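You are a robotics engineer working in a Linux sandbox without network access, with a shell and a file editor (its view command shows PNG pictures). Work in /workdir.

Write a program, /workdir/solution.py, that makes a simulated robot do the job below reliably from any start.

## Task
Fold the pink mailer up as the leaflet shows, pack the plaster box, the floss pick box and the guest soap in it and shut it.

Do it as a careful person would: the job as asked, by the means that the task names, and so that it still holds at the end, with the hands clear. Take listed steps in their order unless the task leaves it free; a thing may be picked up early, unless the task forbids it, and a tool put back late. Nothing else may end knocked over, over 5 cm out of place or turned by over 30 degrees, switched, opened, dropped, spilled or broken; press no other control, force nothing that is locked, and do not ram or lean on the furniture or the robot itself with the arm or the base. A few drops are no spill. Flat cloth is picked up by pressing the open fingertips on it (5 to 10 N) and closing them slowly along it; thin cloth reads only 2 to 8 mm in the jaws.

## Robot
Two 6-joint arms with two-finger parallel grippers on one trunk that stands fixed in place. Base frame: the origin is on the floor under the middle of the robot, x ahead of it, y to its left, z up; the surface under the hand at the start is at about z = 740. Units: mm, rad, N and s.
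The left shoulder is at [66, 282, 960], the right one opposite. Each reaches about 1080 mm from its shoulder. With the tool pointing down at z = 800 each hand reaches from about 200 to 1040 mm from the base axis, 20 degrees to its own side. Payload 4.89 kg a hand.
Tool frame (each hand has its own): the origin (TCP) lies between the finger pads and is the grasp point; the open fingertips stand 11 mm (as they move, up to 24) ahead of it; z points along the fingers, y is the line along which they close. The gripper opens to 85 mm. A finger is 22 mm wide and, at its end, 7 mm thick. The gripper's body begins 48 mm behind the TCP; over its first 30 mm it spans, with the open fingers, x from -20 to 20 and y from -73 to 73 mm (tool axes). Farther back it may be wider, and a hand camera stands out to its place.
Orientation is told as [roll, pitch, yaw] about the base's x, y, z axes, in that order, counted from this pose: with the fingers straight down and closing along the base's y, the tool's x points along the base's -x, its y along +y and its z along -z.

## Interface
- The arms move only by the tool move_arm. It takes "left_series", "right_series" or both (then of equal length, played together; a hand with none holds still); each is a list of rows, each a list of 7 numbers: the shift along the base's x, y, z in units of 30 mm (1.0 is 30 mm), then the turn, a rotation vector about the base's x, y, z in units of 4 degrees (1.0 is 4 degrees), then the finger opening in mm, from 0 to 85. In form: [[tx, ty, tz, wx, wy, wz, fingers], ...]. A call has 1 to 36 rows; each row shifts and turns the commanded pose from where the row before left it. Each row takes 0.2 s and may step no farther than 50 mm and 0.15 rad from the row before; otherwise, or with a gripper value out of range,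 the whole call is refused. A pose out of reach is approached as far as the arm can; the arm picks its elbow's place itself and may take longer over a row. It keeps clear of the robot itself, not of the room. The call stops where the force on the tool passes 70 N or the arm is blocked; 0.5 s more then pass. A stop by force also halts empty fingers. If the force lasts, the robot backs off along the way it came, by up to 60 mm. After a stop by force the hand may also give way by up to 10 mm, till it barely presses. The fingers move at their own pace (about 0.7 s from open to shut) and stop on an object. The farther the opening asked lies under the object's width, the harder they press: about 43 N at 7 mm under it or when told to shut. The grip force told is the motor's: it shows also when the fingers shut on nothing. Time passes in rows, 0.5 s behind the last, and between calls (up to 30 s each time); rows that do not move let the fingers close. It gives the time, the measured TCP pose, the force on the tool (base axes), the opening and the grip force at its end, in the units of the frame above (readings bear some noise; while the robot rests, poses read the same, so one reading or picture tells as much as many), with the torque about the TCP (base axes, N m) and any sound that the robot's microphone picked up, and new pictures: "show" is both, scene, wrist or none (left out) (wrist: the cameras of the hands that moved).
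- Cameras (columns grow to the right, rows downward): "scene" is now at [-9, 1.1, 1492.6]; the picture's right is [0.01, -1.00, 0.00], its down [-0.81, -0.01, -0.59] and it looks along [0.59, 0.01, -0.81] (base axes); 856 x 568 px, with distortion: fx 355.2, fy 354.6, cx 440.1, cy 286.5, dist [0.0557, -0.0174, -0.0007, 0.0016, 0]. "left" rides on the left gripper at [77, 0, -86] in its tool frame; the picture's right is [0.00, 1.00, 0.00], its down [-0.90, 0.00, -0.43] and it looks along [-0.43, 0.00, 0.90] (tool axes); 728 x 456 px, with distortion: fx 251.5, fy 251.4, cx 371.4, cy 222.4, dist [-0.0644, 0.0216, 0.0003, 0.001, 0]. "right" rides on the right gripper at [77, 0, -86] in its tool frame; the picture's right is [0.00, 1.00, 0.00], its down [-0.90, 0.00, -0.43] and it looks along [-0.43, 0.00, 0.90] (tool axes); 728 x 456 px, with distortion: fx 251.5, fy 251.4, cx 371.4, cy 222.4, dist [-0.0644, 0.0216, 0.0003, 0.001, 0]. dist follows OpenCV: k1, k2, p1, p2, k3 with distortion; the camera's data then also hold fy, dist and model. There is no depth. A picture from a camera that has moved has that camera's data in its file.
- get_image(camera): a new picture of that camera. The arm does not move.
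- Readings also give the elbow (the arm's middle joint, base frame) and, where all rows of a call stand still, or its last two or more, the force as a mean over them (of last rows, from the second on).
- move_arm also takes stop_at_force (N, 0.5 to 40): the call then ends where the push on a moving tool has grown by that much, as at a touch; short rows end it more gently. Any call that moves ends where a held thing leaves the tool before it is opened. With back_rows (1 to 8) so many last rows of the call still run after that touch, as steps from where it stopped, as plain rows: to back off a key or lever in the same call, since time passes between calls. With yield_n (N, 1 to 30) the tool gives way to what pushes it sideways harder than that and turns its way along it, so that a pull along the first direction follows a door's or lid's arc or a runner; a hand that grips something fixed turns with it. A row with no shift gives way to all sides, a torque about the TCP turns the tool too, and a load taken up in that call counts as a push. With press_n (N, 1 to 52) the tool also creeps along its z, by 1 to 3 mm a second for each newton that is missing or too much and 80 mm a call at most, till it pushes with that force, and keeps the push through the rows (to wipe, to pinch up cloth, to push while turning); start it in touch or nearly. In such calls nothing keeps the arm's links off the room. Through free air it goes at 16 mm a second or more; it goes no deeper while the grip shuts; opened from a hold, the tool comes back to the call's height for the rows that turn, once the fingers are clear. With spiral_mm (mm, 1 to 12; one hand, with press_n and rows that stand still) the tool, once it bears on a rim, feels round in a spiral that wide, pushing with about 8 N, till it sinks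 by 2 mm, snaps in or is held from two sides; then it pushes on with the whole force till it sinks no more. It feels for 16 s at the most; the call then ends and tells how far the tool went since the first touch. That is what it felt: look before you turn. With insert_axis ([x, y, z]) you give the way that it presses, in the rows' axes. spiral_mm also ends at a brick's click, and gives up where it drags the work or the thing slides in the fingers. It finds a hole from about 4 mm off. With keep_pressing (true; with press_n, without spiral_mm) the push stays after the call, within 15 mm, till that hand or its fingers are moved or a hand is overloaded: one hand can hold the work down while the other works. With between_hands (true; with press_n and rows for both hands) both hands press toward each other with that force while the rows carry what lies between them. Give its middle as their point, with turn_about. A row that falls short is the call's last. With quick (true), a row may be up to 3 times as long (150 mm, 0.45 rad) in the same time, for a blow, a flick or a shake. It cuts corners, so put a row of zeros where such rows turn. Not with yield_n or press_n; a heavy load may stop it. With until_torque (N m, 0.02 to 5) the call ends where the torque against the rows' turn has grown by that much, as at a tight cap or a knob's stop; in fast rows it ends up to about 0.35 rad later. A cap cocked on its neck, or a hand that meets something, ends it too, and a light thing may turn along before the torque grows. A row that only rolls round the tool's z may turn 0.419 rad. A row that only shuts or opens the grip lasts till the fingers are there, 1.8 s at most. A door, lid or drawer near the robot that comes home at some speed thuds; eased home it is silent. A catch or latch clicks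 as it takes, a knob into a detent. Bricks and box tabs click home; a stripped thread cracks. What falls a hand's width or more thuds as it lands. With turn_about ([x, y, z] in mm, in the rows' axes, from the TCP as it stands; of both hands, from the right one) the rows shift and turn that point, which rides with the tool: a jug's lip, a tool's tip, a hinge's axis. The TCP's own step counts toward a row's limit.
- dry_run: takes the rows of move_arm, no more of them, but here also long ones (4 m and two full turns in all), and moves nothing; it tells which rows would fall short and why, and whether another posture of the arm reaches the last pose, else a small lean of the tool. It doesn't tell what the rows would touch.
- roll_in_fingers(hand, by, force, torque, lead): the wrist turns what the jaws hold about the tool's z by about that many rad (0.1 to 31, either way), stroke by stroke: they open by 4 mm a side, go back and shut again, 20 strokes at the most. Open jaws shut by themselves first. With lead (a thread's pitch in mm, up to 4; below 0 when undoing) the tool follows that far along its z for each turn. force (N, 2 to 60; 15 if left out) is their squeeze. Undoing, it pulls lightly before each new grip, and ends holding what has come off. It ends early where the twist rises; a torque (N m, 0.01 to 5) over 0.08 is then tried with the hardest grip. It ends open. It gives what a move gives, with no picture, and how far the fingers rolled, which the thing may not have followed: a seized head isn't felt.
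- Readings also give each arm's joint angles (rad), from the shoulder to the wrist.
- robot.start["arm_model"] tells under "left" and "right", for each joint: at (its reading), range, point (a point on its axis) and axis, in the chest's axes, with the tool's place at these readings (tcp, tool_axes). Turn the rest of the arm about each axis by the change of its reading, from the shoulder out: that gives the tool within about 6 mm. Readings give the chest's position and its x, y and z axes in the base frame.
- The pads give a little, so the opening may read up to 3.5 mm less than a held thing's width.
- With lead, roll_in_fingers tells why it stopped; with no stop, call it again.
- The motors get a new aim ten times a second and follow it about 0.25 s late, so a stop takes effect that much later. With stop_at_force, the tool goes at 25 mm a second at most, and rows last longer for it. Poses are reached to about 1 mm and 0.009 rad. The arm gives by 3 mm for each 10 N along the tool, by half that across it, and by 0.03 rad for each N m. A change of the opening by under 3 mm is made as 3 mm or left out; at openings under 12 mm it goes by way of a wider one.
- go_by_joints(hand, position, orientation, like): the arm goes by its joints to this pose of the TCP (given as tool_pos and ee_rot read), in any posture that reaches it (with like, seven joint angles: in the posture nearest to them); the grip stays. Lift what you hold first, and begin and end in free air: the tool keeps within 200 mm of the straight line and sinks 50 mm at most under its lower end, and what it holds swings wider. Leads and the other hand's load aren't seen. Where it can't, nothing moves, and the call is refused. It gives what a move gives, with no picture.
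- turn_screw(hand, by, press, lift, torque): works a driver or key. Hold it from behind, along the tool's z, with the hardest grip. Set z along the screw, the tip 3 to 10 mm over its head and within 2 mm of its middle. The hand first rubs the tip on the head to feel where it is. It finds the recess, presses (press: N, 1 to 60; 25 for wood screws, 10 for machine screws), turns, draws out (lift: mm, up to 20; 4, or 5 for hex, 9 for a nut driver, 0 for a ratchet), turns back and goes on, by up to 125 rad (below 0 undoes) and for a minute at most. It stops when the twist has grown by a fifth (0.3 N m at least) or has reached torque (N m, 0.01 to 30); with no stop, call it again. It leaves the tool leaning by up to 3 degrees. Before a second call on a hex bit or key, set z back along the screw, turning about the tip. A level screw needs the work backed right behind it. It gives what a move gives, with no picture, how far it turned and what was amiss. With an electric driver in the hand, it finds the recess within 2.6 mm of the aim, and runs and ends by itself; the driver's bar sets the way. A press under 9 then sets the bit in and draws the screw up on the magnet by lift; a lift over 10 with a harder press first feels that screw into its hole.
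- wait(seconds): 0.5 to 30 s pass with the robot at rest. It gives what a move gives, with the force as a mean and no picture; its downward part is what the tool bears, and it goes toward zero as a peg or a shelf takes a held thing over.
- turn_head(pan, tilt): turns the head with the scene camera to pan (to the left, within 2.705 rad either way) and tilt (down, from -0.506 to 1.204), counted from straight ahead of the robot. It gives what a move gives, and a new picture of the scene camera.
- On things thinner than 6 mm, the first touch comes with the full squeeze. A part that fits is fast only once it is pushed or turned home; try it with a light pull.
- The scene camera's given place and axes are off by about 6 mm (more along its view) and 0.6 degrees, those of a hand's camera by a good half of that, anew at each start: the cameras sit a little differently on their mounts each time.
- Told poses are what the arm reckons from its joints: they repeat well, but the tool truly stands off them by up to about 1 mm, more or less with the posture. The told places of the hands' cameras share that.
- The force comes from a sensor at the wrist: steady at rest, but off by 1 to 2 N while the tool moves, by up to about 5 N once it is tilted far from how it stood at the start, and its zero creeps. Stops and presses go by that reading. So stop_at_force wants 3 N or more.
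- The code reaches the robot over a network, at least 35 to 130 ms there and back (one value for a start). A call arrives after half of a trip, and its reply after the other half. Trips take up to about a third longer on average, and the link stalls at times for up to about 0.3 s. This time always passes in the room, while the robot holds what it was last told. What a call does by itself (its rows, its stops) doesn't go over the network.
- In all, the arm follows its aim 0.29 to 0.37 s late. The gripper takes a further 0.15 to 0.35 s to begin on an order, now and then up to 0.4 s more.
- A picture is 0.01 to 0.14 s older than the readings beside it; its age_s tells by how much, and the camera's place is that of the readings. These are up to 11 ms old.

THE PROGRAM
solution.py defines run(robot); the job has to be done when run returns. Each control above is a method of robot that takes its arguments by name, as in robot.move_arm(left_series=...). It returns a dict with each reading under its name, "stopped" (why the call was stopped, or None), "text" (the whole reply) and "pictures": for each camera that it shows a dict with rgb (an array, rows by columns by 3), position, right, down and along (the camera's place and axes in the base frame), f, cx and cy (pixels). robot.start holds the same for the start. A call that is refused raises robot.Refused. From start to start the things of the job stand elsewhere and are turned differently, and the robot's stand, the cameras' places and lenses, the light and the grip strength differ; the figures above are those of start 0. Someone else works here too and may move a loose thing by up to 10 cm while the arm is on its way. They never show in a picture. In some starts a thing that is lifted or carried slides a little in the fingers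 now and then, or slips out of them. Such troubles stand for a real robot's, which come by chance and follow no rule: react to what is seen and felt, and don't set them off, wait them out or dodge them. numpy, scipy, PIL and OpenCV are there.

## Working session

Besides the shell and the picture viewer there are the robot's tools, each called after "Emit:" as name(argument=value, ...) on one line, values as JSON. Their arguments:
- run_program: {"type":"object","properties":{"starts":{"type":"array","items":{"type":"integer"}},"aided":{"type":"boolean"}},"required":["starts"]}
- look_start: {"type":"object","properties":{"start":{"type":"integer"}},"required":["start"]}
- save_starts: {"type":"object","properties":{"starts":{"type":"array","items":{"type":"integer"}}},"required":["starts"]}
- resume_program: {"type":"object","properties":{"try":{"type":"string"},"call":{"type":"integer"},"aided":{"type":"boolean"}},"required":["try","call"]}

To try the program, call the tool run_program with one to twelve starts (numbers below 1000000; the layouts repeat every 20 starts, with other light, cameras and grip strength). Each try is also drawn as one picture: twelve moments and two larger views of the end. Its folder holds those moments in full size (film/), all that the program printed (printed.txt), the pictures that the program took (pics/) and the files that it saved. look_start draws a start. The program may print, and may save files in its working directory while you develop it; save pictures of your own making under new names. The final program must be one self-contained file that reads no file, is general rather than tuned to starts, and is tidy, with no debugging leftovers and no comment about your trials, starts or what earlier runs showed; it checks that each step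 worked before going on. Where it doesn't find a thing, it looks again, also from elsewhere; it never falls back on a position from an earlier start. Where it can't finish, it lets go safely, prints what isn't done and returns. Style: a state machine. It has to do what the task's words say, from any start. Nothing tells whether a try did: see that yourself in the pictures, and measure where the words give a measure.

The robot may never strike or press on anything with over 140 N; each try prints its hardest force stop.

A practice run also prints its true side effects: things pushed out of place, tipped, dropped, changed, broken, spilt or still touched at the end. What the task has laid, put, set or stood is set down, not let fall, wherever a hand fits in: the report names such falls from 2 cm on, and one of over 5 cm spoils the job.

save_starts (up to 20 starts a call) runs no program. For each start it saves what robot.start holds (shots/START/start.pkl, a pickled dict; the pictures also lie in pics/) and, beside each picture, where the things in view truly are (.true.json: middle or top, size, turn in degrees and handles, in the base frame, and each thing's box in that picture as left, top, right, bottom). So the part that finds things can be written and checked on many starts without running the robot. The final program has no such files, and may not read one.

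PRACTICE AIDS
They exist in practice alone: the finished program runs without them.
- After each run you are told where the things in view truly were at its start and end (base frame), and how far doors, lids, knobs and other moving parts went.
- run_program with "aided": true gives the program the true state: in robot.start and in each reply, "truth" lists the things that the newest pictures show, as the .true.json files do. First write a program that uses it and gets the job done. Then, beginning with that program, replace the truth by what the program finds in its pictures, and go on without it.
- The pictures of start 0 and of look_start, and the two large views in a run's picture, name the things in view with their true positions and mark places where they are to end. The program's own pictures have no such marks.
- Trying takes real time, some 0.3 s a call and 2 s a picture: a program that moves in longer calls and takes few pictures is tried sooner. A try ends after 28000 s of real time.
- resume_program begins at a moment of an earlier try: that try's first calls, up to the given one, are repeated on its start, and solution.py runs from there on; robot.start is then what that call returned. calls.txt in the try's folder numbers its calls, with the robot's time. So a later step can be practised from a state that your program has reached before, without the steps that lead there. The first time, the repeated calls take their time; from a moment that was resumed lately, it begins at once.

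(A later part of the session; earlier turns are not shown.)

```bash
cd /workdir && cat src/d_room.py src/f_track.py dev/hook.py dev/build.sh dev/last.sh dev/looks.py dev/fake2.py
```

```text
# ---------------------------------------------------------------- room on the table

# What each part of the work needs, with the mailer square to the robot: the corners of the area in
# which the arms reach it, the patches (u from, u to, v from, v to) that must lie on the table, and
# those that must be clear of other things.
CROSS = [(-139, 139, -152, 152), (-62, 62, -260, 260)]
NEEDS = {
    'flap': ([(310, 100), (570, 100), (570, 340), (310, 340)], [(-62, 365, -175, 100)],
             CROSS + [(139, 258, -155, 155), (258, 329, -83, 83), (329, 362, -75, -20)]),
    'front': ([(400, 100), (640, 100), (640, 330), (500, 330), (440, 240), (400, 200)], [(-168, 62, -85, 0)],
              CROSS + [(139, 175, -155, 155)]),
    'fold': ([(435, 180), (540, 180), (555, 240), (545, 285), (515, 325), (485, 325), (460, 260), (435, 215)],
             [(-65, 62, -295, 295)], CROSS + [(-32, 14, -296, 296), (139, 255, -60, 270)])}
HANDIEST = vec(500, 245)


def patch_points(patches):
    return np.array([(u, v) for u0, u1, v0, v1 in patches
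                     for u in np.linspace(u0, u1, 2 + (u1 - u0) // 20) for v in np.linspace(v0, v1, 2 + (v1 - v0) // 20)])


class Room:
    """A map of the table: where its front edge runs and where other things stand."""

    def __init__(self, view, state):
        self.view = view
        bare = view.bare_table(state)
        x, y = np.moveaxis(np.indices(view.SHAPE), 0, -1).transpose(2, 0, 1) * view.PITCH + view.ORIGIN[:, None, None]
        columns = bare.any(0)
        first, across = x[bare.argmax(0), 0][columns], y[0, columns]
        lines = [((np.abs(first - slope * across - start) < 5).sum(), start, slope)
                 for slope in np.arange(-0.3, 0.3, 0.005) for start in (first - slope * across)[::6]]
        _, start, slope = max(lines)
        self.inland = np.float32(x - start - slope * y)
        clear = np.uint8(bare | (self.inland < 24))
        self.clearance = view.PITCH * (cv2.distanceTransform(clear, cv2.DIST_L2, 5)
                                       - cv2.distanceTransform(1 - clear, cv2.DIST_L2, 5))

    def value(self, layer, points):
        return sample(layer, self.view.cells(points)[..., ::-1])

    def margin(self, need, centres):
        """By how much the mailer, with its middle at each of these places, has what is needed."""
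        area, on_table, clear = NEEDS[need]
        reach = [cv2.pointPolygonTest(np.float32(area), tuple(centre), True) for centre in centres]
        return np.min([reach, self.value(self.inland, centres[:, None] + patch_points(on_table)).min(1),
                       self.value(self.clearance, centres[:, None] + patch_points(clear)).min(1)], 0)

    def best_site(self, needs):
        """The best place for the first need, one that also meets the next if there is any."""
        centres = np.array([(x, y) for x in range(310, 641, 5) for y in range(100, 341, 5)], float)
        margin = self.margin(needs[0], centres)
        for need in needs[1:]:
            joint = np.minimum(margin, self.margin(need, centres))
            if joint.max() < 10:
                break
            margin = joint
        return centres[(np.minimum(margin, 22) - 0.03 * np.linalg.norm(centres - HANDIEST, axis=1)).argmax()]

    def route(self, state, site):
        """Poses (x, y, yaw) on a way that slides the mailer to the site, clear of other things."""
        rim = np.concatenate([RIMS[name][0][::3] @ axes.T + shift
                              for name, (axes, shift) in panel_frames({**state, 'x': 0, 'y': 0, 'z': 0, 'yaw': 0}).items()])
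        rim = rim[rim[:, 2] < 40] @ (1, 1j, 0)
        start, goal = vec(state['x'], state['y'], wrapped(state['yaw'])), vec(*site, 0)
        best = (np.inf, None)
        for dx in range(-120, 121, 30):
            for dy in range(-120, 121, 30):
                for share in (0, 0.5, 1):
                    via = vec(*((start + goal)[:2] / 2 + (dx, dy)), share * start[2])
                    poses = np.r_[np.linspace(start, via, 9)[1:], np.linspace(via, goal, 9)[1:]]
                    points = poses[:, :2] @ (1, 1j) + np.exp(1j * np.radians(poses[:, 2])) * rim[:, None]
                    gap = self.value(self.clearance, np.stack([points.real, points.imag], -1)).min(0)
                    gap = np.minimum(gap, self.value(self.inland, poses) - 55)
                    cost = (np.maximum(20 - gap, 0) ** 2).sum() + sum(
                        np.linalg.norm((b - a) * (1, 1, 4)) for a, b in ((start, via), (via, goal)))
                    best = min(best, (cost, [via, goal]), key=lambda entry: entry[0])
        return best[1]



# ---------------------------------------------------------------- keeping track of the mailer

CAMERAS = ('scene', LEFT, RIGHT)
SWING = {'front': (0, 110), 'back': (0, 110), 'lid': (-10, 95), 'flap': (0, 115), 'ear': (-60, 100),
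         'wing': (-10, 110), 'wall': (0, 90), 'ridge': (0, 95), 'lining': (0, 125)}


def scan_crease(pictures, state, name):
    """The angle of a crease that suits the pictures best; the present one where they don't tell."""
    low, high = SWING[name.split()[-1]]

    def cost(angle):
        frames = panel_frames({**state, name: angle})
        return sum(picture.misfit(frames) for picture in pictures) + 12 * min(abs(angle - state[name]), 30)

    coarse = min((state[name], *range(low, high + 1, 7)), key=cost)
    return min(coarse + vec(0, -4, -2, 2, 4), key=cost)


class Mailer:
    """What is known of the mailer's place and shape, and tool poses in its frame."""

    def __init__(self, arms):
        self.arms, self.state = arms, flat_state(550, 100, TABLE_GUESS, 0)
        self.mount = {camera: np.zeros(6) for camera in CAMERAS}
        self.loose = set()

    def __getitem__(self, name):
        return self.state[name]

    def axes(self):
        return turn(Z, self['yaw'])

    def point(self, local):
        return vec(self['x'], self['y'], self['z']) + self.axes() @ local

    def local(self, point):
        return (point - self.point(np.zeros(3))) @ self.axes()

    def pose(self, tip, axes, opening=0, offset=0, step=48):
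        """The pose that has the fingertips' middle at tip, or a point offset from it along the jaws."""
        return Pose(self.point(tip - axes @ vec(0, offset, tip_ahead(opening))), self.axes() @ axes, opening, step)

    def picture(self, camera, centre=None):
        data = self.arms.call('get_image', camera=camera)['pictures'][camera]
        return Picture(camera, data, self.mount).learn_table(self.point(np.zeros(3)) if centre is None else centre)

    def fasten(self, angles):
        """These creases can no longer move."""
        self.state.update(angles)
        self.loose -= set(angles)

    def explain(self, pictures, state, unsure):
        """The best state near this one, and the outline's votes for and against it."""
        for name in unsure:
            state = {**state, name: scan_crease(pictures, state, name)}
        doubt = {'x': 6, 'y': 6, 'yaw': 2, **{name: 6 if name in unsure else 2 for name in PANELS if name in self.loose}}
        state = fit_mailer(pictures, state, doubt)[0]
        return state, *sum(picture.votes(panel_frames(state)) for picture in pictures)

    def look(self, expected=()):
        """Bring the state up to date. The creases with an expected angle may have any other too."""
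        expected = dict(expected)
        self.state.update(expected)
        self.loose |= set(expected)
        pictures = [self.picture(camera) for camera in CAMERAS]
        state, right, wrong = self.explain(pictures, self.state, expected)
        unsure = [name for name in PANELS if name in expected or name in self.loose & {'back', 'lid', 'flap'}]
        for share, reach, pitch, yaws in ((0.12, 0, 1, [0]), (0.12, 18, 3, range(-8, 9, 2)), (0.22, 136, 8, range(-32, 33, 4))):
            if right > 60 and wrong < share * right:
                break
            other = self.explain(pictures, search_mailer(pictures, self.state, reach, pitch, yaws)[0], unsure)
            if other[1] - other[2] > 1.1 * (right - wrong) + 5:
                state, right, wrong = other
        self.state = state
        return right > 60 and wrong < 0.3 * right


# ================================================================ development hook
import os, pickle, time, traceback
np.set_printoptions(precision=1, suppress=True, linewidth=220)
_LOG, _VERB = open('log.txt', 'w'), open('verbose.txt', 'w')
_D = dict(n=0, truth={}, fresh={}, looks=[], spots=[], job=None, pics=[], t=0)
_NAME = {'back wall': 'back', 'front wall': 'front', 'lid': 'lid', 'tuck flap': 'flap'}
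for _h in HANDS:
    for _a, _b in {'back ear': 'back ear', 'front ear': 'front ear', 'lid wing': 'wing', 'outer wall': 'wall', 'wall top': 'ridge', 'inner wall': 'lining'}.items():
        _NAME[_h + ' ' + _a] = _h + ' ' + _b
_short = lambda k: ''.join(w[0] for w in k.split()[:-1]) + k.split()[-1][:2] if ' ' in k else k
def _log(*a, verbose=False):
    s = ' '.join(str(x) for x in a) + '\n'
    for f in (_VERB,) if verbose else (_LOG, _VERB):
        f.write(s); f.flush()
def _note(r):
    for t in r.get('truth', []) or []:
        n = t['name'].replace('pink mailer ', '')
        new = {_NAME[n]: t['now']} if n in _NAME and 'now' in t else {}
        if n == 'pink mailer': new = dict(x=t['centre'][0], y=t['centre'][1], yaw=wrapped(t['yaw'] + 90), tilt=t['tilt'])
        if n in GOODS: new = {n: (t['centre'], t['yaw'], t['tilt'])}
        _D['truth'].update(new); _D['fresh'].update(new)
_call = Arms.call
def _call2(self, control, **k):
    _D['n'] += 1
    r = _call(self, control, **k); _D['t'] = self.reading['clock']
    if control == 'get_image':
        _note(r); _D['pics'].append((_D['n'], k['camera']))
    elif _D['job']:
        m = _D['job'].mailer; hands = [h for h in HANDS if h + '_series' in k] or HANDS
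        extra = [l for l in r['text'].split('\n')[1:] if l and not l.startswith(('left', 'right', 'chest', 'head', 'stop', 'clock'))]
        why = r['stopped'] or ''
        off = max(np.linalg.norm(self.measured(h).position - self.aim[h].position) for h in hands)
        odd = bool(extra) or (why and 'as was asked' not in why) or (off > 30 and not why and 'press_n' not in k and control == 'move_arm')
        _log('    %d t=%.0f' % (_D['n'], r['clock']), control[0] + str(len(k.get(hands[0] + '_series', ''))), ','.join(x[:5] for x in k if 'series' not in x),
             ' | '.join('%s%s e%s F%s o%.1f/%.0f' % (h[0], m.local(self.tip(h)), (self.measured(h).position - self.aim[h].position) @ m.axes(), self.force(h) @ m.axes(), r[h + '_opening'], r[h + '_finger_force']) for h in hands),
             why[8:100].replace('the force on the tool ', '').split(';')[0].split('(the')[0], str(extra)[:250] if extra else '', verbose=not odd)
    return r
Arms.call = _call2
_explain = Mailer.explain
def _explain2(self, *a):
    out = _explain(self, *a); _D['votes'].append('%d/%d' % out[1:]); return out
Mailer.explain = _explain2
_look = Mailer.look
def _look2(self, expected=()):
    prior = dict(state=dict(self.state), loose=set(self.loose), mount={k: v.copy() for k, v in self.mount.items()}, expected=dict(expected))
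    _D.update(fresh={}, votes=[], pics=[]); t0 = time.process_time()
    ok = _look(self, expected); T, s = _D['fresh'], self.state
    _D['looks'].append(dict(prior, pics=_D['pics'], result=dict(s), fresh=dict(T), truth=dict(_D['truth']), name=_D['state']))
    pickle.dump(dict(looks=_D['looks'], spots=_D['spots']), open('looks.pkl', 'wb'))
    out = '  #%d M%.0f,%.0f,%.1f' % (_D['n'], s['x'], s['y'], s['yaw']); fix = []
    if 'x' in T:
        e = vec(s['x'] - T['x'], s['y'] - T['y'], wrapped(s['yaw'] - T['yaw'])); out += ' e%s' % e + (' tilt%s' % T['tilt'] if T['tilt'] else '')
        if np.hypot(*e[:2]) > 4.5 or abs(e[2]) > 2: s.update(x=T['x'], y=T['y'], yaw=T['yaw']); fix.append('pose')
    for k in PANELS:
        if k != 'floor' and (k in prior['expected'] or (k in T and abs(s[k] - T[k]) > 5)):
            out += ' %s=%.0f' % (_short(k), s[k]) + ('(%.0f)' % T[k] if k in T else '')
            if k in T and abs(s[k] - T[k]) > (5 if k == 'back' else 14) and k in self.loose: s[k] = T[k]; fix.append(_short(k))
    _log(out, ' '.join(_D['votes']), '%.1fs' % (time.process_time() - t0), '' if ok else 'UNSEEN', 'FIX ' + ','.join(fix) if fix else '')
    return ok or bool(_D['truth'])
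Mailer.look = _look2
_spot = Job.spot
def _spot2(self, picture, name, guess=None):
    out = _spot(self, picture, name, guess); T = _D['truth'].get(name)
    _D['spots'].append(dict(pic=_D['pics'][-1:] if picture is not self.overview else [(0, 'scene')], name=name, guess=guess, out=out, truth=T, z=self.mailer['z'], mount={k: v.copy() for k, v in self.mailer.mount.items()}))
    line = '  #%d %s %s %s' % (_D['n'], picture.camera, name[:5], (out[0][:2], round(out[1])) if out else None)
    if T:
        e = vec(*(out[0][:2] - T[0][:2]), wrapped(out[1] - T[1], 180)) if out else None; line += ' e%s' % e
        if picture.camera != 'scene' and guess and (e is None or np.hypot(*e[:2]) > 6 or abs(e[2]) > 6):
            out = (vec(*T[0][:2], self.mailer['z'] + 4), T[1]); line += ' FIX %s' % (T,)
    _log(line.replace('array', '')); return out
Job.spot = _spot2
_shows = Job.shows_in_box
def _shows2(self, name):
    _D['fresh'] = {}; out = _shows(self, name); T = _D['fresh'].get(name)
    if T:
        p = self.mailer.local(vec(*T[0])); inside = abs(p[0]) < 60 and abs(p[1]) < 90
        _log('  #%d in box' % _D['n'], out, p, wrapped(T[1] - self.mailer['yaw'], 180).round(), 'tilt', T[2], '' if inside == out else 'FIX'); return inside
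    _log('  #%d in box' % _D['n'], out); return out
Job.shows_in_box = _shows2
_enter = enter
def enter(job, name):
    _D['job'], _D['state'] = job, name
    _log('%s%s t=%.0f' % (name, ' (again %d)' % job.attempt if job.attempt else '', _D['t']))
    ok = _enter(job, name)
    if name == 'measure the blank': _log('  z %.1f' % job.mailer['z'], job.mailer.mount)
    if not ok: _log('  FAILED')
    if _D['t'] > _LIMIT: raise Trouble('time')
    return ok
_LIMIT = 600
_run = run
def run(robot):
    _note(robot.start)
    try: _run(robot)
    except Exception: _log(traceback.format_exc())
    _log('end t=%.0f' % _D['t'])
#!/bin/bash
# build.sh [hook]
cd /workdir; cat src/*.py > solution.py; [ "$1" = hook ] && cat dev/hook.py >> solution.py; python3 -m py_compile solution.py; rm -rf __pycache__; wc -l solution.py
#!/bin/bash
# last.sh [n] : logs of the last n runs
for d in $(ls -d /workdir/runs/* | tail -${1:-1}); do echo "== $d $(stat -c %y $d/solution.py | cut -c12-19) - $(stat -c %y $d/log.txt | cut -c12-19)"; cat $d/log.txt; done; date +%T
import pickle,sys
d=pickle.load(open(sys.argv[1]+'/looks.pkl','rb')); keys=sys.argv[2].split(',')
lo,hi=(int(a) for a in sys.argv[3:5]) if len(sys.argv)>3 else (0,9999)
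for l in d['looks']:
    if lo<=l['pics'][-1][0]<=hi: print(l['pics'][-1][0],l['name'],' '.join('%s=%.0f(%s)'%(k,l['result'][k],l['fresh'].get(k,'')) for k in keys))
"""offline flow, reach and clearance check: python3 dev/fake2.py layout [v]"""
import sys,os,glob,json,io,contextlib
sys.path.insert(0,'/workdir/dev')
from fake import Fake
n=int(sys.argv[1]); verbose=len(sys.argv)>2
exec(''.join(open(f).read() for f in sorted(glob.glob('/workdir/src/*.py'))))
np.set_printoptions(precision=0,suppress=True,linewidth=200)
import cv2
def gripper(p,R,o):
    pts=[];t=tip_ahead(o)
    for d,xh,yh in((0,11,7),(20,11,10),(38,11,20),(51,19.5,32),(70,19.5,48),(87,19.5,61)):
        y=yh+o/2*max(0.15,1-d/87)
        for sy in(-1,1):
            for sx in(-1,1): pts+=[(sx*xh,sy*y,t-d)]+([(sx*xh,sy*o/2,t-d)] if d<45 else [])
    nf=len([q for q in pts if q[2]>t-45])
    for d in(52,80,110,140,170,200,240):
        pts+=[(41*cos(a),41*sin(a),-d) for a in range(0,360,30)]
    pts+=[(77+a,b,-95+c) for a in(-20,20) for b in(-21,0,21) for c in(-18,18)]
    pts=np.array(pts); return p+pts@R.T,pts[:,2]>t-45
def clearance(P,state):
    best=(1e9,'')
    for name,(axes,shift) in panel_frames(state).items():
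        q=(P-shift)@axes; poly=np.float32(PANELS[name][3])
        for a in q[np.abs(q[:,2])<30]:
            d=max(-cv2.pointPolygonTest(poly,(float(a[0]),float(a[1])),True),0)
            best=min(best,(np.hypot(d,a[2]-1.5),name))
    return best
class F2(Fake):
    def reply(s,stopped=None):
        r=Fake.reply(s,stopped); r['right_finger_force']=20
        if s.click: r['text']='heard: click, click'; s.click=False
        for h in HANDS:
            if s.o[h]==0 and cur[0].startswith('roll '+'the '+h): r[h+'_opening']=9.3
        return r
    click=False
    def move_arm(s,**k):
        i=len(s.trace); buf=io.StringIO()
        if k.get('stop_at_force')==6: del k['stop_at_force']
        if k.get('press_n')==52 and 'lock' in cur[0]: s.click=True
        with contextlib.redirect_stdout(buf): r=Fake.move_arm(s,**k)
        if k.get('press_n')==10 and 'measure' in cur[0]:
            for h in HANDS: s.p[h][2]=job[0].on_card(h,(0,150*SIDE[h])).position[2]-job[0].mailer['z']+740
            r=s.reply()
        if buf.getvalue(): print('  ',cur[0],buf.getvalue()[:170].strip())
        if verbose:
            for h in HANDS:
                if h+'_series' in k:
                    out=''
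                    for j,tr in enumerate(s.trace[i:]):
                        P,fing=gripper(*tr[h][:3]); a=clearance(P[fing],job[0].mailer.state); b=clearance(P[~fing],job[0].mailer.state)
                        out+='B' if b[0]<8 else 'f' if a[0]<6 else '.'
                    print('%-28s'%cur[0],h[0],out,job[0].mailer.local(job[0].arms.tip(h)))
        return r
cur=[''];job=[None]
f=F2(n); T={t['name']:t for t in f.truth}; m=T['pink mailer']
def look(self,expected=()):
    self.state.update(expected); self.loose|=set(expected)
    if 'left back ear in' in cur[0]: self.state['back']=78
    return True
Mailer.look=look
Mailer.picture=lambda self,c,centre=None:job[0].overview
_fit=fit_mailer
def fit_mailer(p,s,*a):
    st={**s,'x':m['centre'][0],'y':m['centre'][1],'yaw':m['yaw']+90}
    return _fit([Picture(k,v,job[0].mailer.mount).learn_table(vec(550,100,740)) for k,v in f.start['pictures'].items()],st,dict(x=.5,y=.5,yaw=.3),(25,16,9,4,2.5),True)
Picture.votes=lambda s,fr:vec(500,0)
Job.spot=lambda s,p,name,guess=None:(vec(*T[name]['centre'][:2],744),T[name]['yaw'])
Job.shows_in_box=lambda s,n:True
_enter=enter
def enter(j,name):
    job[0]=j; cur[0]=name; return _enter(j,name)
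run(f); print(n,'calls',f.n,'time',round(f.t))
```

```bash
cd /workdir && cat src/c_sight.py
```

```text
# ---------------------------------------------------------------- seeing

MOUNT_DOUBT = {'scene': (5, 5, 8, 0.6, 0.6, 0.6), LEFT: (3, 3, 4, 0.4, 0.4, 0.4), RIGHT: (3, 3, 4, 0.4, 0.4, 0.4)}


def sample(image, pixels):
    """The image's values at these pixels, 0 outside of it."""
    flat = np.asarray(pixels, np.float32).reshape(-1, 2)
    padded = np.pad(flat, ((0, -len(flat) % 1000 if len(flat) else 1000), (0, 0))).reshape(-1, 1000, 2)
    values = cv2.remap(image, padded, None, cv2.INTER_LINEAR).reshape(-1, *image.shape[2:])
    return values[:len(flat)].reshape(*np.shape(pixels)[:-1], *image.shape[2:])


def ramp(values, low, high):
    return np.clip((values - low) / (high - low), 0, 1).astype(np.float32)


class Picture:
    """A picture, its camera, and for each pixel how much it looks like pink card or the table."""

    def __init__(self, camera, data, mount):
        self.camera, self.data, self.mount = camera, data, mount
        self.told_axes = np.array([data['right'], data['down'], data['along']], float).T
        colour = cv2.GaussianBlur(np.asarray(data['rgb'], np.float32), (0, 0), 0.7) + 4
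        red, green, blue = cv2.split(np.log(colour))
        self.rosy, self.yellowish, self.light = red + blue - 2 * green, green - blue, green
        self.pink = self.table = self.against = self.wood = None

    def place(self):
        """The camera's position and axes, corrected for how it sits on its mount."""
        mount = self.mount[self.camera]
        tilt = Rotation.from_rotvec(np.radians(mount[3:])).as_matrix()
        return self.data['position'] + self.told_axes @ mount[:3], self.told_axes @ tilt

    def project(self, points):
        position, axes = self.place()
        local = (points - position) @ axes
        plane = local[..., :2] / np.maximum(local[..., 2:], 1.0)
        plane = plane / np.maximum(np.linalg.norm(plane, axis=-1, keepdims=True) / 2.2, 1)
        x, y = plane[..., 0], plane[..., 1]
        k1, k2, p1, p2, k3 = self.data['dist']
        r2 = x * x + y * y
        scale = 1 + r2 * (k1 + r2 * (k2 + r2 * k3))
        column = (x * scale + 2 * p1 * x * y + p2 * (r2 + 2 * x * x)) * self.data['f'] + self.data['cx']
        row = (y * scale + 2 * p2 * x * y + p1 * (r2 + 2 * y * y)) * self.data['fy'] + self.data['cy']
        return np.stack([column, row], -1)

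    def learn_table(self, centre):
        """Take the table's colour from around this point, and sort the pixels by it."""
        around = centre + np.array([(i, j, 0) for i in range(-160, 300, 8) for j in range(-320, 321, 8)])
        rosy, yellowish, light = (sample(layer, self.project(around))
                                  for layer in (self.rosy, self.yellowish, self.light))
        wood = (light > np.log(70)) & (rosy < 0.08) & (yellowish > 0.05)
        self.wood = ([np.median(layer[wood]) for layer in (rosy, yellowish, light)] if wood.sum() > 30
                     else [-0.1, 0.18, np.log(160)])
        rosy, yellowish, light = self.rosy - self.wood[0], self.yellowish - self.wood[1], self.light - self.wood[2]
        self.pink = ramp(rosy, 0.1, 0.34) * ramp(light, -2.0, -1.6)
        self.table = ramp(rosy, 0.2, 0.1) * ramp(yellowish, -0.13, -0.07) * ramp(light, -1.4, -1.0)
        self.against = self.table - self.pink
        return self

    def faces(self, frames):
        """The rim of each panel's face that is turned to the camera, in the flat blank's frame."""
        position = self.place()[0]
        return {name: RIMS[name][0] + Z * CARD / 2 * np.sign((position - shift) @ axes[:, 2] - CARD / 2)
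                for name, (axes, shift) in frames.items()}

    def shadow(self, frames):
        """The pixels that the mailer would cover."""
        mask = np.zeros(self.light.shape, np.uint8)
        for name, rim in self.faces(frames).items():
            axes, shift = frames[name]
            cv2.fillPoly(mask, [np.int32(8 * self.project(rim @ axes.T + shift))], 1, shift=3)
        return mask

    def outline(self, frames):
        """Where the mailer would end against its background.

        For each such point: its panel, its place in the flat blank, its pixel, the way out in the
        picture and the pixels to the mm there.
        """
        covered = cv2.morphologyEx(self.shadow(frames), cv2.MORPH_CLOSE, np.ones((3, 3), np.uint8))
        height, width = covered.shape
        position, camera_axes = self.place()
        parts = []
        for number, (name, rim) in enumerate(self.faces(frames).items()):
            axes, shift = frames[name]
            points = rim @ axes.T + shift
            pixels = self.project(points)
            way = self.project(points + RIMS[name][1] @ axes.T) - pixels
            stretch = np.linalg.norm(way, axis=1) + 1e-9
            out = way[:, ::-1] * (1, -1) / stretch[:, None]
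            out *= np.sign(((self.project(points + RIMS[name][2] @ axes.T) - pixels) * out).sum(1))[:, None]
            scale = self.data['f'] / np.maximum((points - position) @ camera_axes[:, 2], 1)
            keep = (pixels > 4).all(1) & (pixels < (width - 5, height - 5)).all(1) & (stretch > 0.25 * scale)
            keep &= (scale < 6) & (sample(covered, pixels + out * (2 + 2 * scale[:, None])) == 0)
            keep &= sample(covered, pixels - 2 * out) == 1
            parts.append((np.full(keep.sum(), number), rim[keep], pixels[keep], out[keep], scale[keep]))
        return [np.concatenate(column) for column in zip(*parts)]

    def find_edges(self, frames, reach):
        """Pair the outline's points with the steps from pink to table within reach (mm) of them."""
        panel, points, pixels, out, scale = self.outline(frames)
        unit = np.maximum(scale, 0.7)[:, None]
        steps = np.arange(-reach - 7, reach + 7.1, 0.5)
        line = pixels[:, None] + (steps * unit)[..., None] * out[:, None]
        pink, table = sample(self.pink, line), sample(self.table, line)
        index = np.arange(14, len(steps) - 14)
        inside = sum(pink[:, index - k] for k in range(1, 7)) / 6
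        outside = sum(pink[:, index + k] for k in range(1, 7)) / 6
        beyond = sum(table[:, index + k] for k in range(7, 14)) / 7
        score = (inside - outside) * (beyond > 0.6)
        best = index[(score - 0.15 * np.abs(steps[index]) / reach).argmax(1)]
        rows = np.arange(len(pixels))
        found = score[rows, best - 14] > 0.55
        window = pink[rows[:, None], best[:, None] + np.arange(-4, 5)]
        level = np.maximum(pink[rows[:, None], best[:, None] - np.arange(3, 7)].max(1), 0.5)
        offset = (steps[best] + 0.5 * (np.minimum(window / level[:, None], 1).sum(1) - 4.5)) * unit[:, 0]
        target = pixels + offset[:, None] * out
        return panel[found], points[found], target[found], out[found], scale[found]

    def votes(self, frames):
        """How many points of the outline are seen to be right, and how many to be wrong."""
        _, _, pixels, out, scale = self.outline(frames)
        pink_in, table_in = (sample(layer, pixels - out * (1.5 + 2 * scale[:, None]))
                             for layer in (self.pink, self.table))
        pink_out, table_out = (sample(layer, pixels + out * (1.5 + 4 * scale[:, None]))
                               for layer in (self.pink, self.table))
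        return vec((pink_in * table_out).sum(), (table_in + pink_in * pink_out).sum())

    def misfit(self, frames):
        """The area (mm2) that tells against this shape less the area that tells for it."""
        covered = self.shadow(frames)
        pixel = np.linalg.norm(frames['floor'][1] - self.place()[0]) / self.data['f']
        return cv2.mean(self.against, covered)[0] * cv2.countNonZero(covered) * pixel ** 2

    def coloured(self, colour):
        """How much each pixel has this colour."""
        warm = self.yellowish - self.wood[1]
        cool = self.wood[0] - self.rosy - warm
        lit = ramp(self.light - self.wood[2], -1.9, -1.5)
        return lit * {'blue': ramp(cool, 0.2, 0.35) * ramp(warm, -0.22, -0.32),
                      'green': ramp(cool, 0.22, 0.38) * ramp(warm, -0.2, -0.1),
                      'yellow': ramp(cool, -0.14, -0.07) * ramp(warm, 0.33, 0.48)}[colour]

    def unlike(self, points):
        """How much each pixel differs from the colour at these points; shade counts for nothing."""
        pixels = self.project(points)
        seen = sample(self.light, pixels) > self.wood[2] - 1.3
        if not seen.any():
            return np.zeros_like(self.light)
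        rosy, yellowish, light = (layer - np.median(sample(layer, pixels)[seen])
                                  for layer in (self.rosy, self.yellowish, self.light))
        return ramp(np.hypot(rosy + yellowish, yellowish) + np.maximum(light - 0.15, 0), 0.12, 0.4)


def placed(frames, panel, points):
    """Points of the flat blank where their panels now put them."""
    axes, shifts = (np.array(column) for column in zip(*frames.values()))
    return np.einsum('nij,nj->ni', axes[panel], points) + shifts[panel]


def fit_mailer(pictures, state, doubt, reaches=(7, 4, 2.5), calibrate=False):
    """Fit the entries of the state that are in doubt (name: standard deviation) to the pictures.

    With calibrate, the cameras' mounts are fitted too. It gives the new state, what doubt is left,
    and the number of edge points that agree with it.
    """
    names = list(doubt)
    cameras = sorted({picture.camera for picture in pictures}) if calibrate else []
    mount = pictures[0].mount
    prior = np.array([state[name] for name in names] + [0.0] * 6 * len(cameras))
    spread = np.array(list(doubt.values()) + [v for camera in cameras for v in MOUNT_DOUBT[camera]])
    values = np.array([state[name] for name in names] + [v for camera in cameras for v in mount[camera]])

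    def frames_of(values):
        for i, camera in enumerate(cameras):
            mount[camera] = values[len(names) + 6 * i:][:6].copy()
        return panel_frames({**state, **dict(zip(names, values))})

    def errors(values, edges):
        frames = frames_of(values)
        return np.concatenate([
            ((picture.project(placed(frames, panel, points)) - target) * out).sum(1) / np.hypot(0.35, 0.6 * scale)
            for picture, (panel, points, target, out, scale) in zip(pictures, edges)])

    for reach in reaches:
        edges = [picture.find_edges(frames_of(values), reach) for picture in pictures]
        error = errors(values, edges)
        slopes = np.array([errors(values + 0.05 * step, edges) - error for step in np.eye(len(values))]).T / 0.05
        change = np.zeros(len(values))
        for tolerance in np.linspace(reach, 1.2, 8):
            weight = 0.15 / (1 + ((error + slopes @ change) / tolerance) ** 2) ** 2
            normal = slopes.T @ (slopes * weight[:, None]) + np.diag(spread ** -2.0)
            change = np.linalg.solve(normal, (prior - values) / spread ** 2 - slopes.T @ (weight * error))
        values = values + change
    agreeing = int((np.abs(errors(values, edges)) < 2).sum())
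    left = np.sqrt(np.diag(np.linalg.inv(normal)))
    return {**state, **dict(zip(names, values))}, dict(zip(names, left)), agreeing


def search_mailer(pictures, state, reach, pitch, yaws):
    """The place within reach where the mailer's outline best parts pink from table, and its score."""
    offsets = np.arange(-reach, reach + 0.1, pitch)
    shifts = np.array([(i, j, 0) for i in offsets for j in offsets])
    best = (-np.inf, state)
    for yaw in yaws:
        trial = {**state, 'yaw': state['yaw'] + yaw}
        frames, score = panel_frames(trial), np.zeros(len(shifts))
        for picture in pictures:
            panel, points, _, out, scale = (column[::3] for column in picture.outline(frames))
            pixels = picture.project(placed(frames, panel, points) + shifts[:, None])
            margin = out * (1 + 0.8 * pitch * scale[:, None])
            inner, outer = pixels - margin, pixels + margin
            score += (sample(picture.pink, inner) * sample(picture.table, outer)).sum(1)
        shift = shifts[score.argmax()]
        if score.max() > best[0]:
            best = (score.max(), {**trial, 'x': state['x'] + shift[0], 'y': state['y'] + shift[1]})
    return best[1], best[0]


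def fit_block(picture, size, foot, reach):
    """Fit a lying block within reach of where its foot's middle is thought to be.

    It gives the foot's middle, the yaw of the long side and how well the outline matches (0 to 1).
    """
    ring = np.array([turn(Z, angle) @ X * radius for angle in range(0, 360, 6) for radius in (40, 52, 58)])
    thing = picture.unlike(foot + ring)
    corners = np.array([(i / 2, j / 2, k) for i in (-1, 1) for j in (-1, 1) for k in (0, 1)]) * size
    scale = picture.data['f'] / np.linalg.norm(foot - picture.place()[0])
    yaw, match = 0.0, 0.0
    for span, pitch, yaws in ((reach, 4, range(0, 180, 9)), (4, 1.5, range(-6, 7, 3)), (1.5, 0.5, range(-2, 3))):
        offsets = np.arange(-span, span + 0.1, pitch)
        shifts = np.array([(i, j, 0) for i in offsets for j in offsets])
        trials = []
        for trial in yaw + np.array(yaws):
            points = foot + corners @ turn(Z, trial).T
            hull = points[cv2.convexHull(np.float32(picture.project(points)), returnPoints=False)[:, 0]]
            rim = np.concatenate([np.linspace(a, b, int(np.linalg.norm(b - a) / 4) + 2)[1:-1]
                                  for a, b in zip(hull, np.roll(hull, -1, 0))])
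            way = np.gradient(np.pad(picture.project(rim), ((1, 1), (0, 0)), 'wrap'), axis=0)[1:-1]
            margin = way[:, ::-1] * (1, -1) / np.linalg.norm(way, axis=1)[:, None] * (0.8 + 0.8 * pitch * scale)
            pixels = picture.project(rim + shifts[:, None])
            score = (sample(thing, pixels - margin) - sample(thing, pixels + margin)).mean(1)
            trials.append((score.max(), trial, foot + shifts[score.argmax()]))
        score, yaw, foot = max(trials, key=lambda entry: entry[0])
        match = max(match, score)
    return foot, wrapped(yaw, 180), match


def colour_share(picture, colour, size, foot, yaw):
    """How much of a block's top has this colour."""
    top = np.array([(i, j, 1) for i in np.linspace(-0.45, 0.45, 15) for j in np.linspace(-0.42, 0.42, 9)]) * size
    return sample(picture.coloured(colour), picture.project(foot + top @ turn(Z, yaw).T)).mean()


class TopView:
    """A grid on the table, seen from above: rows go along x and columns along y."""
    PITCH, ORIGIN, SHAPE = 4.0, vec(0, -800), (330, 440)

    def __init__(self, picture, height):
        cells = np.moveaxis(np.indices(self.SHAPE), 0, -1) * self.PITCH + self.ORIGIN
        self.picture, self.height = picture, height
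        self.pixels = picture.project(np.dstack([cells, np.full(self.SHAPE, height)]))

    def layer(self, image):
        return sample(image, self.pixels)

    def cells(self, points):
        return (np.asarray(points)[..., :2] - self.ORIGIN) / self.PITCH

    def footprint(self, state):
        mask = np.zeros(self.SHAPE, np.uint8)
        for name, (axes, shift) in panel_frames(state).items():
            cv2.fillPoly(mask, [np.int32(8 * self.cells(RIMS[name][0] @ axes.T + shift)[:, ::-1])], 1, shift=3)
        return mask

    def find_blank(self):
        """The flat blank's state, and how well its shape matches (1 at the best)."""
        pink, half, best = np.pad(self.layer(self.picture.pink), 50), 90, (-1.0, None)
        middle = self.ORIGIN + half * self.PITCH
        for yaw in range(-180, 180, 4):
            mask = self.footprint(flat_state(*middle, 0, yaw))[:2 * half + 1, :2 * half + 1]
            _, match, _, (column, row) = cv2.minMaxLoc(cv2.matchTemplate(pink, np.float32(mask), cv2.TM_CCOEFF))
            if match > best[0]:
                x, y = middle + (vec(row, column) - 50) * self.PITCH
                best = (match, flat_state(x, y, self.height, float(yaw)), mask.size * mask.var())
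        return best[1], best[0] / best[2] if best[1] else 0.0

    def find_patch(self, colour):
        """The middle of the best patch of this colour that is about the size of a good, or None."""
        share = self.layer(self.picture.coloured(colour))
        radius = self.PITCH * np.hypot(*(np.indices((37, 37)) - 18))
        disc, ring = (np.float32(part / part.sum()) for part in (radius < 26, (radius > 58) & (radius < 72)))
        ground = self.layer(np.maximum(self.picture.table, self.picture.pink))
        score = (cv2.filter2D(share, -1, disc) - 2 * cv2.filter2D(share, -1, ring)) * cv2.filter2D(ground, -1, ring)
        cell = np.unravel_index(score.argmax(), self.SHAPE)
        return self.ORIGIN + self.PITCH * vec(*cell) if score[cell] > 0.1 else None

    def bare_table(self, state):
        """The cells of open table that hang together with those under the flat blank."""
        picture = self.picture
        light = cv2.GaussianBlur(self.layer(picture.light), (0, 0), 0.8)
        step = cv2.morphologyEx(light, cv2.MORPH_GRADIENT, np.ones((3, 3), np.uint8))
        bare = (self.layer(picture.table) > 0.5) & (step < 0.2)
        bare &= self.layer(picture.yellowish) < picture.wood[1] + 0.13
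        blank = self.footprint(state)
        bare = np.uint8(bare) | cv2.dilate(blank, np.ones((5, 5), np.uint8))
        bare = cv2.morphologyEx(bare, cv2.MORPH_OPEN, np.ones((9, 9), np.uint8))
        labels = cv2.connectedComponents(bare, connectivity=4)[1]
        return labels == np.bincount(labels[blank > 0]).argmax()
```

```bash
cd /workdir && ls runs | tail -12; cat runs/021_start25/log.txt | cut -c1-220
```

```text
020_start6
020_start7
020_start8
020_start9
021_start11
021_start13
021_start14
021_start15
021_start16
021_start17
021_start18
021_start25
find the blank t=0
measure the blank t=0
  #14 M416,141,-8.4 e[1.1 0.3 0.6] 851/46 0.2s  
  #14 scene plast (([ 354.5, -177. ]), -13) e[5.5 0.  1. ]
  #14 scene floss (([ 338.5, -258.5]), -11) e[ 5.5 -0.5  0. ]
  #14 scene guest (([ 322. , -338.5]), -7) e[5.  1.5 1. ]
  z 740.1 {'scene': array([ 0.4, -2.2,  0.9, -0.1,  0.2, -0.3]), 'left': array([-0.4,  3.3, -3. ,  0.1,  0.4, -0.5]), 'right': array([-0.4,  2.5, -7.4, -0. ,  0.2, -0.4])}
lift the flap t=16
  #18 M420,182,-1.7 e[ 0.3 -0.7  0.3] 888/48 0.2s  
  #25 M420,183,-1.7 e[ 0.5 -0.9  0.3] 894/64 0.2s  
  #35 M421,183,-1.6 e[ 1.  -0.7  0.4] flap=27 856/54 0.3s  
lift the front if it lies handy t=47
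  #47 M425,184,-2.0 e[-0.5 -0.6 -0. ] front=5(7) 893/62 0.3s  
  FAILED
lift the front if it lies handy (again 1) t=68
  #59 M425,184,-2.0 e[ 0.  -0.7 -0. ] front=22(24) 888/65 0.3s  
raise the back t=88
  #66 M425,184,-2.0 e[-0.2 -1.   0. ] 1027/45 0.2s  
  #71 M425,184,-2.0 e[-0.5 -1.2  0. ] back=52(52) flap=30 915/84 0.4s  
lift the front t=108
fold the back up t=108
  #78 M425,184,-2.0 e[-0.2 -1.1  0. ] 740/91 733/75 733/75 1.4s  
  #82 M492,238,-0.8 e[ 0.2 -0.4  0.2] 720/88 721/88 722/88 1.3s  
  #89 M493,238,-0.9 e[-0.4 -0.6  0.1] 891/87 0.2s  
  #96 M492,239,-0.7 e[-0.5 -0.3  0.3] back=90(90) lbea=-21(-20) rbea=-22(-20) 1027/67 0.5s  
fold the front up t=152
  #102 M494,239,-1.0 e[-0.3 -0.4 -0. ] front=86 lfea=-12(-11) rfea=-11(-11) 840/64 0.6s  
fold the left back ear in t=170
  #109 M494,238,-0.7 e[ 0.6 -0.8  0.3] front=90(90) 712/56 0.3s  
  #114 M494,238,-0.6 e[ 0.7 -0.7  0.4] back=79(80) lbea=82(82) 760/63 0.5s  
square the back t=188
  #119 M494,239,-0.5 e[ 0.7 -0.2  0.5] back=89(91) 710/51 0.3s  
fold the left front ear in t=197
  #124 M494,239,-0.6 e[ 0.1 -0.3  0.4] back=86(87) lfea=85(88) 746/46 0.4s  
lift the left lining t=204
  #133 M494,239,-0.8 e[ 0.3 -0.   0.2] lli=15(18) 784/33 0.3s  
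roll the left wall t=221
lock the left wall t=232
    137 t=235 m4 press,inser,keep_ l[-14.1  94.8   9.1] e[ 2.4  0.  -8.2] F[-1.  -0.   2.7] o12.9/0 in row 4 (left hand): the held thing left the tool 
    138 t=237 m4 press,inser,keep_ l[-13.   94.7   6.1] e[ 0.7 -0.2 -3. ] F[-9.4 -1.4 45.7] o9.1/1  ['heard: click, click']
    139 t=239 m3  l[-12.2  96.    6.3] e[1.1 1.3 0.2] F[-3.3 -1.1 12.5] o9.1/37 in row 3 (left hand): passed its limit at 70 N  
  #144 M495,239,-0.6 e[-0.8 -0.7  0.4] 546/50 0.2s  
fold the right back ear in t=242
    147 t=249 m11  r[ -19.7 -199.8  119.8] e[ 0.3  0.2 -0.2] F[-0.5  1.1 -0.6] o50.4/0 in row 11 (left hand): passed its limit at 70 N  
    148 t=251 m3 press,inser,keep_ l[-11.4  94.2   6.4] e[-0.4 -0.   0.1] F[ 0.2 -0.5  3.8] o9.1/37 in row 3 (left hand): passed its limit at 70 N  
  #152 M493,238,-0.7 e[ 0.6 -1.   0.3] tilt2 front=90(90) back=86(88) lid=1 flap=28 rbea=-21 rfea=-9(-11) 873/52 0.9s  
  FAILED
fold the right back ear in (again 1) t=254
    155 t=267 m6  r[   0.1 -225.4   49.3] e[ 0.  -0.4 -0.7] F[ 0.9  0.7 -0.4] o0.0/32 in row 6 (left hand): passed its limit at 70 N  
    156 t=268 m3 press,inser,keep_ l[-7.  95.5  6.3] e[ 1.9 -0.2 -0.1] F[0.7 0.  0. ] o9.1/37 in row 3 (left hand): passed its limit at 70 N  
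  #160 M493,239,-1.1 e[ 1.7 -0.4 -0.1] tilt2 front=89(90) back=88(89) lid=-0 flap=28 rbea=98 rfea=-12 693/28 0.8s  
  FAILED
fold the right back ear in (again 2) t=271
  #166 M492,238,-0.5 e[-0.2 -0.3  0.5] back=89(89) rbea=84 698/28 0.4s  
fold the right front ear in t=281
  #171 M491,238,-0.6 e[ 0.1 -0.9  0.4] back=89(89) rfea=84 705/27 0.5s  
lift the right lining t=288
    173 t=294 m13 stop_ r[  -0.3 -271.7    2.8] e[-0.3 -0.7  7.8] F[-0.1 -0.2  0.2] o0.0/32 in row 4 (left hand): passed its limit at 70 N  
    175 t=297 m12 stop_ r[   0.2 -271.2    0.8] e[ 0.2 -0.2  5.8] F[-0.1 -0.2  0.3] o0.0/32 in row 5 (left hand): passed its limit at 70 N  
  #180 M492,238,-0.9 e[ 0.  -1.   0.1] front=90(90) back=90(90) lid=2 flap=27 rbea=84 rfea=83 716/15 0.9s  
  FAILED
lift the right lining (again 1) t=304
    181 t=309 m15  r[   0.2 -270.8    4.2] e[0.2 0.2 0.2] F[-0.4 -0.   1.1] o0.0/31 in row 15 (left hand): passed its limit at 70 N  
  #194 M488,238,-1.0 e[-0.4 -1.8  0. ] rli=20(20) 782/22 0.3s  
roll the right wall t=329
  #201 M494,238,-0.9 e[-1.3 -1.1  0.1] front=84(90) 804/19 0.2s  
lock the right wall t=348
    205 t=352 m4 press,inser,keep_ r[-17.1 -94.5   7.7] e[ 0.9 -0.3 -9.6] F[-3.7 -5.9 32.6] o9.1/11  ['heard: click, click']
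  #208 M494,238,-0.9 e[-0.8 -1.2  0.1] rri=90(81) rli=90(99) 506/30 0.1s  
pick the plaster box t=352
  #215 right plast (([ 350.5, -177. ]), -13) e[1.5 0.  1. ]
  #217 right plast (([ 350. , -176.5]), -14) e[1.  0.5 0. ]
pack the plaster box t=374
  #225 M495,237,-0.6 e[-0.1 -1.5  0.4] 1082/20 0.2s  
  #230 in box True [ 2.1 -0.4 10.9] -0.0 tilt 0 
pick the floss pick box t=388
  #233 right floss (([ 335.5, -259.5]), -11) e[ 2.5 -1.5  0. ]
  #235 right floss (([ 335., -258.]), -11) e[2. 0. 0.]
pack the floss pick box t=398
  #243 M495,238,-0.7 e[-0.  -1.3  0.3] 1078/21 0.2s  
  #248 in box True [ 0.   0.3 27.9] -0.0 tilt 0 
pick the guest soap t=412
  #251 right guest (([ 318. , -340.5]), -8) e[ 1.  -0.5  0. ]
  #253 right guest (([ 318.5, -340. ]), -8) e[1.5 0.  0. ]
pack the guest soap t=423
  #261 M495,237,-0.7 e[ 0.1 -1.6  0.3] 1086/20 0.2s  
  #266 in box True [ 1.9  0.6 45.9] -0.0 tilt 0 
fold the flap t=437
  #272 M494,238,-0.8 e[-1.2 -1.3  0.2] 973/32 0.2s  
    273 t=450 m33  r[  8.9 -30.5 161.3] e[-0.7 -0.5  1.7] F[-2.1 -0.9  3.4] o14.3/0 in row 33 (right hand): the held thing left the tool 
  #278 M495,238,-0.9 e[-0.9 -1.2  0.1] flap=66(68) 1005/41 0.3s  
fold the right wing t=454
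    279 t=461 m24  r[ 58.8 -44.6 123.3] e[-0.2 -1.8  1.3] F[ 0.9 -1.3 -1.9] o8.4/4 in row 24 (right hand): the held thing left the tool 
  #284 M492,236,-2.3 e[-0.  -1.2  0.7] rwi=91(96) 1096/32 0.3s  
fold the left wing t=464
  #289 M492,236,-2.5 e[-0.3 -0.5  0.5] lid=5(-1) 789/48 0.2s  
    290 t=474 m1  l[-18.7 104.9 109.5] e[ -1.4  -0.8 -10.6] F[ 0.2  0.9 -0.3] o55.3/0 in row 1 (left hand): the held thing left the tool 
  #297 M493,236,-3.1 e[-0.3 -0.5 -0.1] lid=4(-1) lwi=90(90) 915/37 0.3s  
shut the lid t=490
  #303 M492,237,-2.8 e[0.  0.1 0.2] lid=90(91) flap=90(88) 930/54 0.4s  
stand clear t=506
    305 t=511 m1  r[ -17.3 -107.   104.7] e[ -2.5   0.9 -16.7] F[-0.4  0.7 -0.4] o62.3/0 in row 1 (right hand): the held thing left the tool 
  #312 M491,236,-2.9 lid=87(91) 1522/12 0.3s  
end t=520
```

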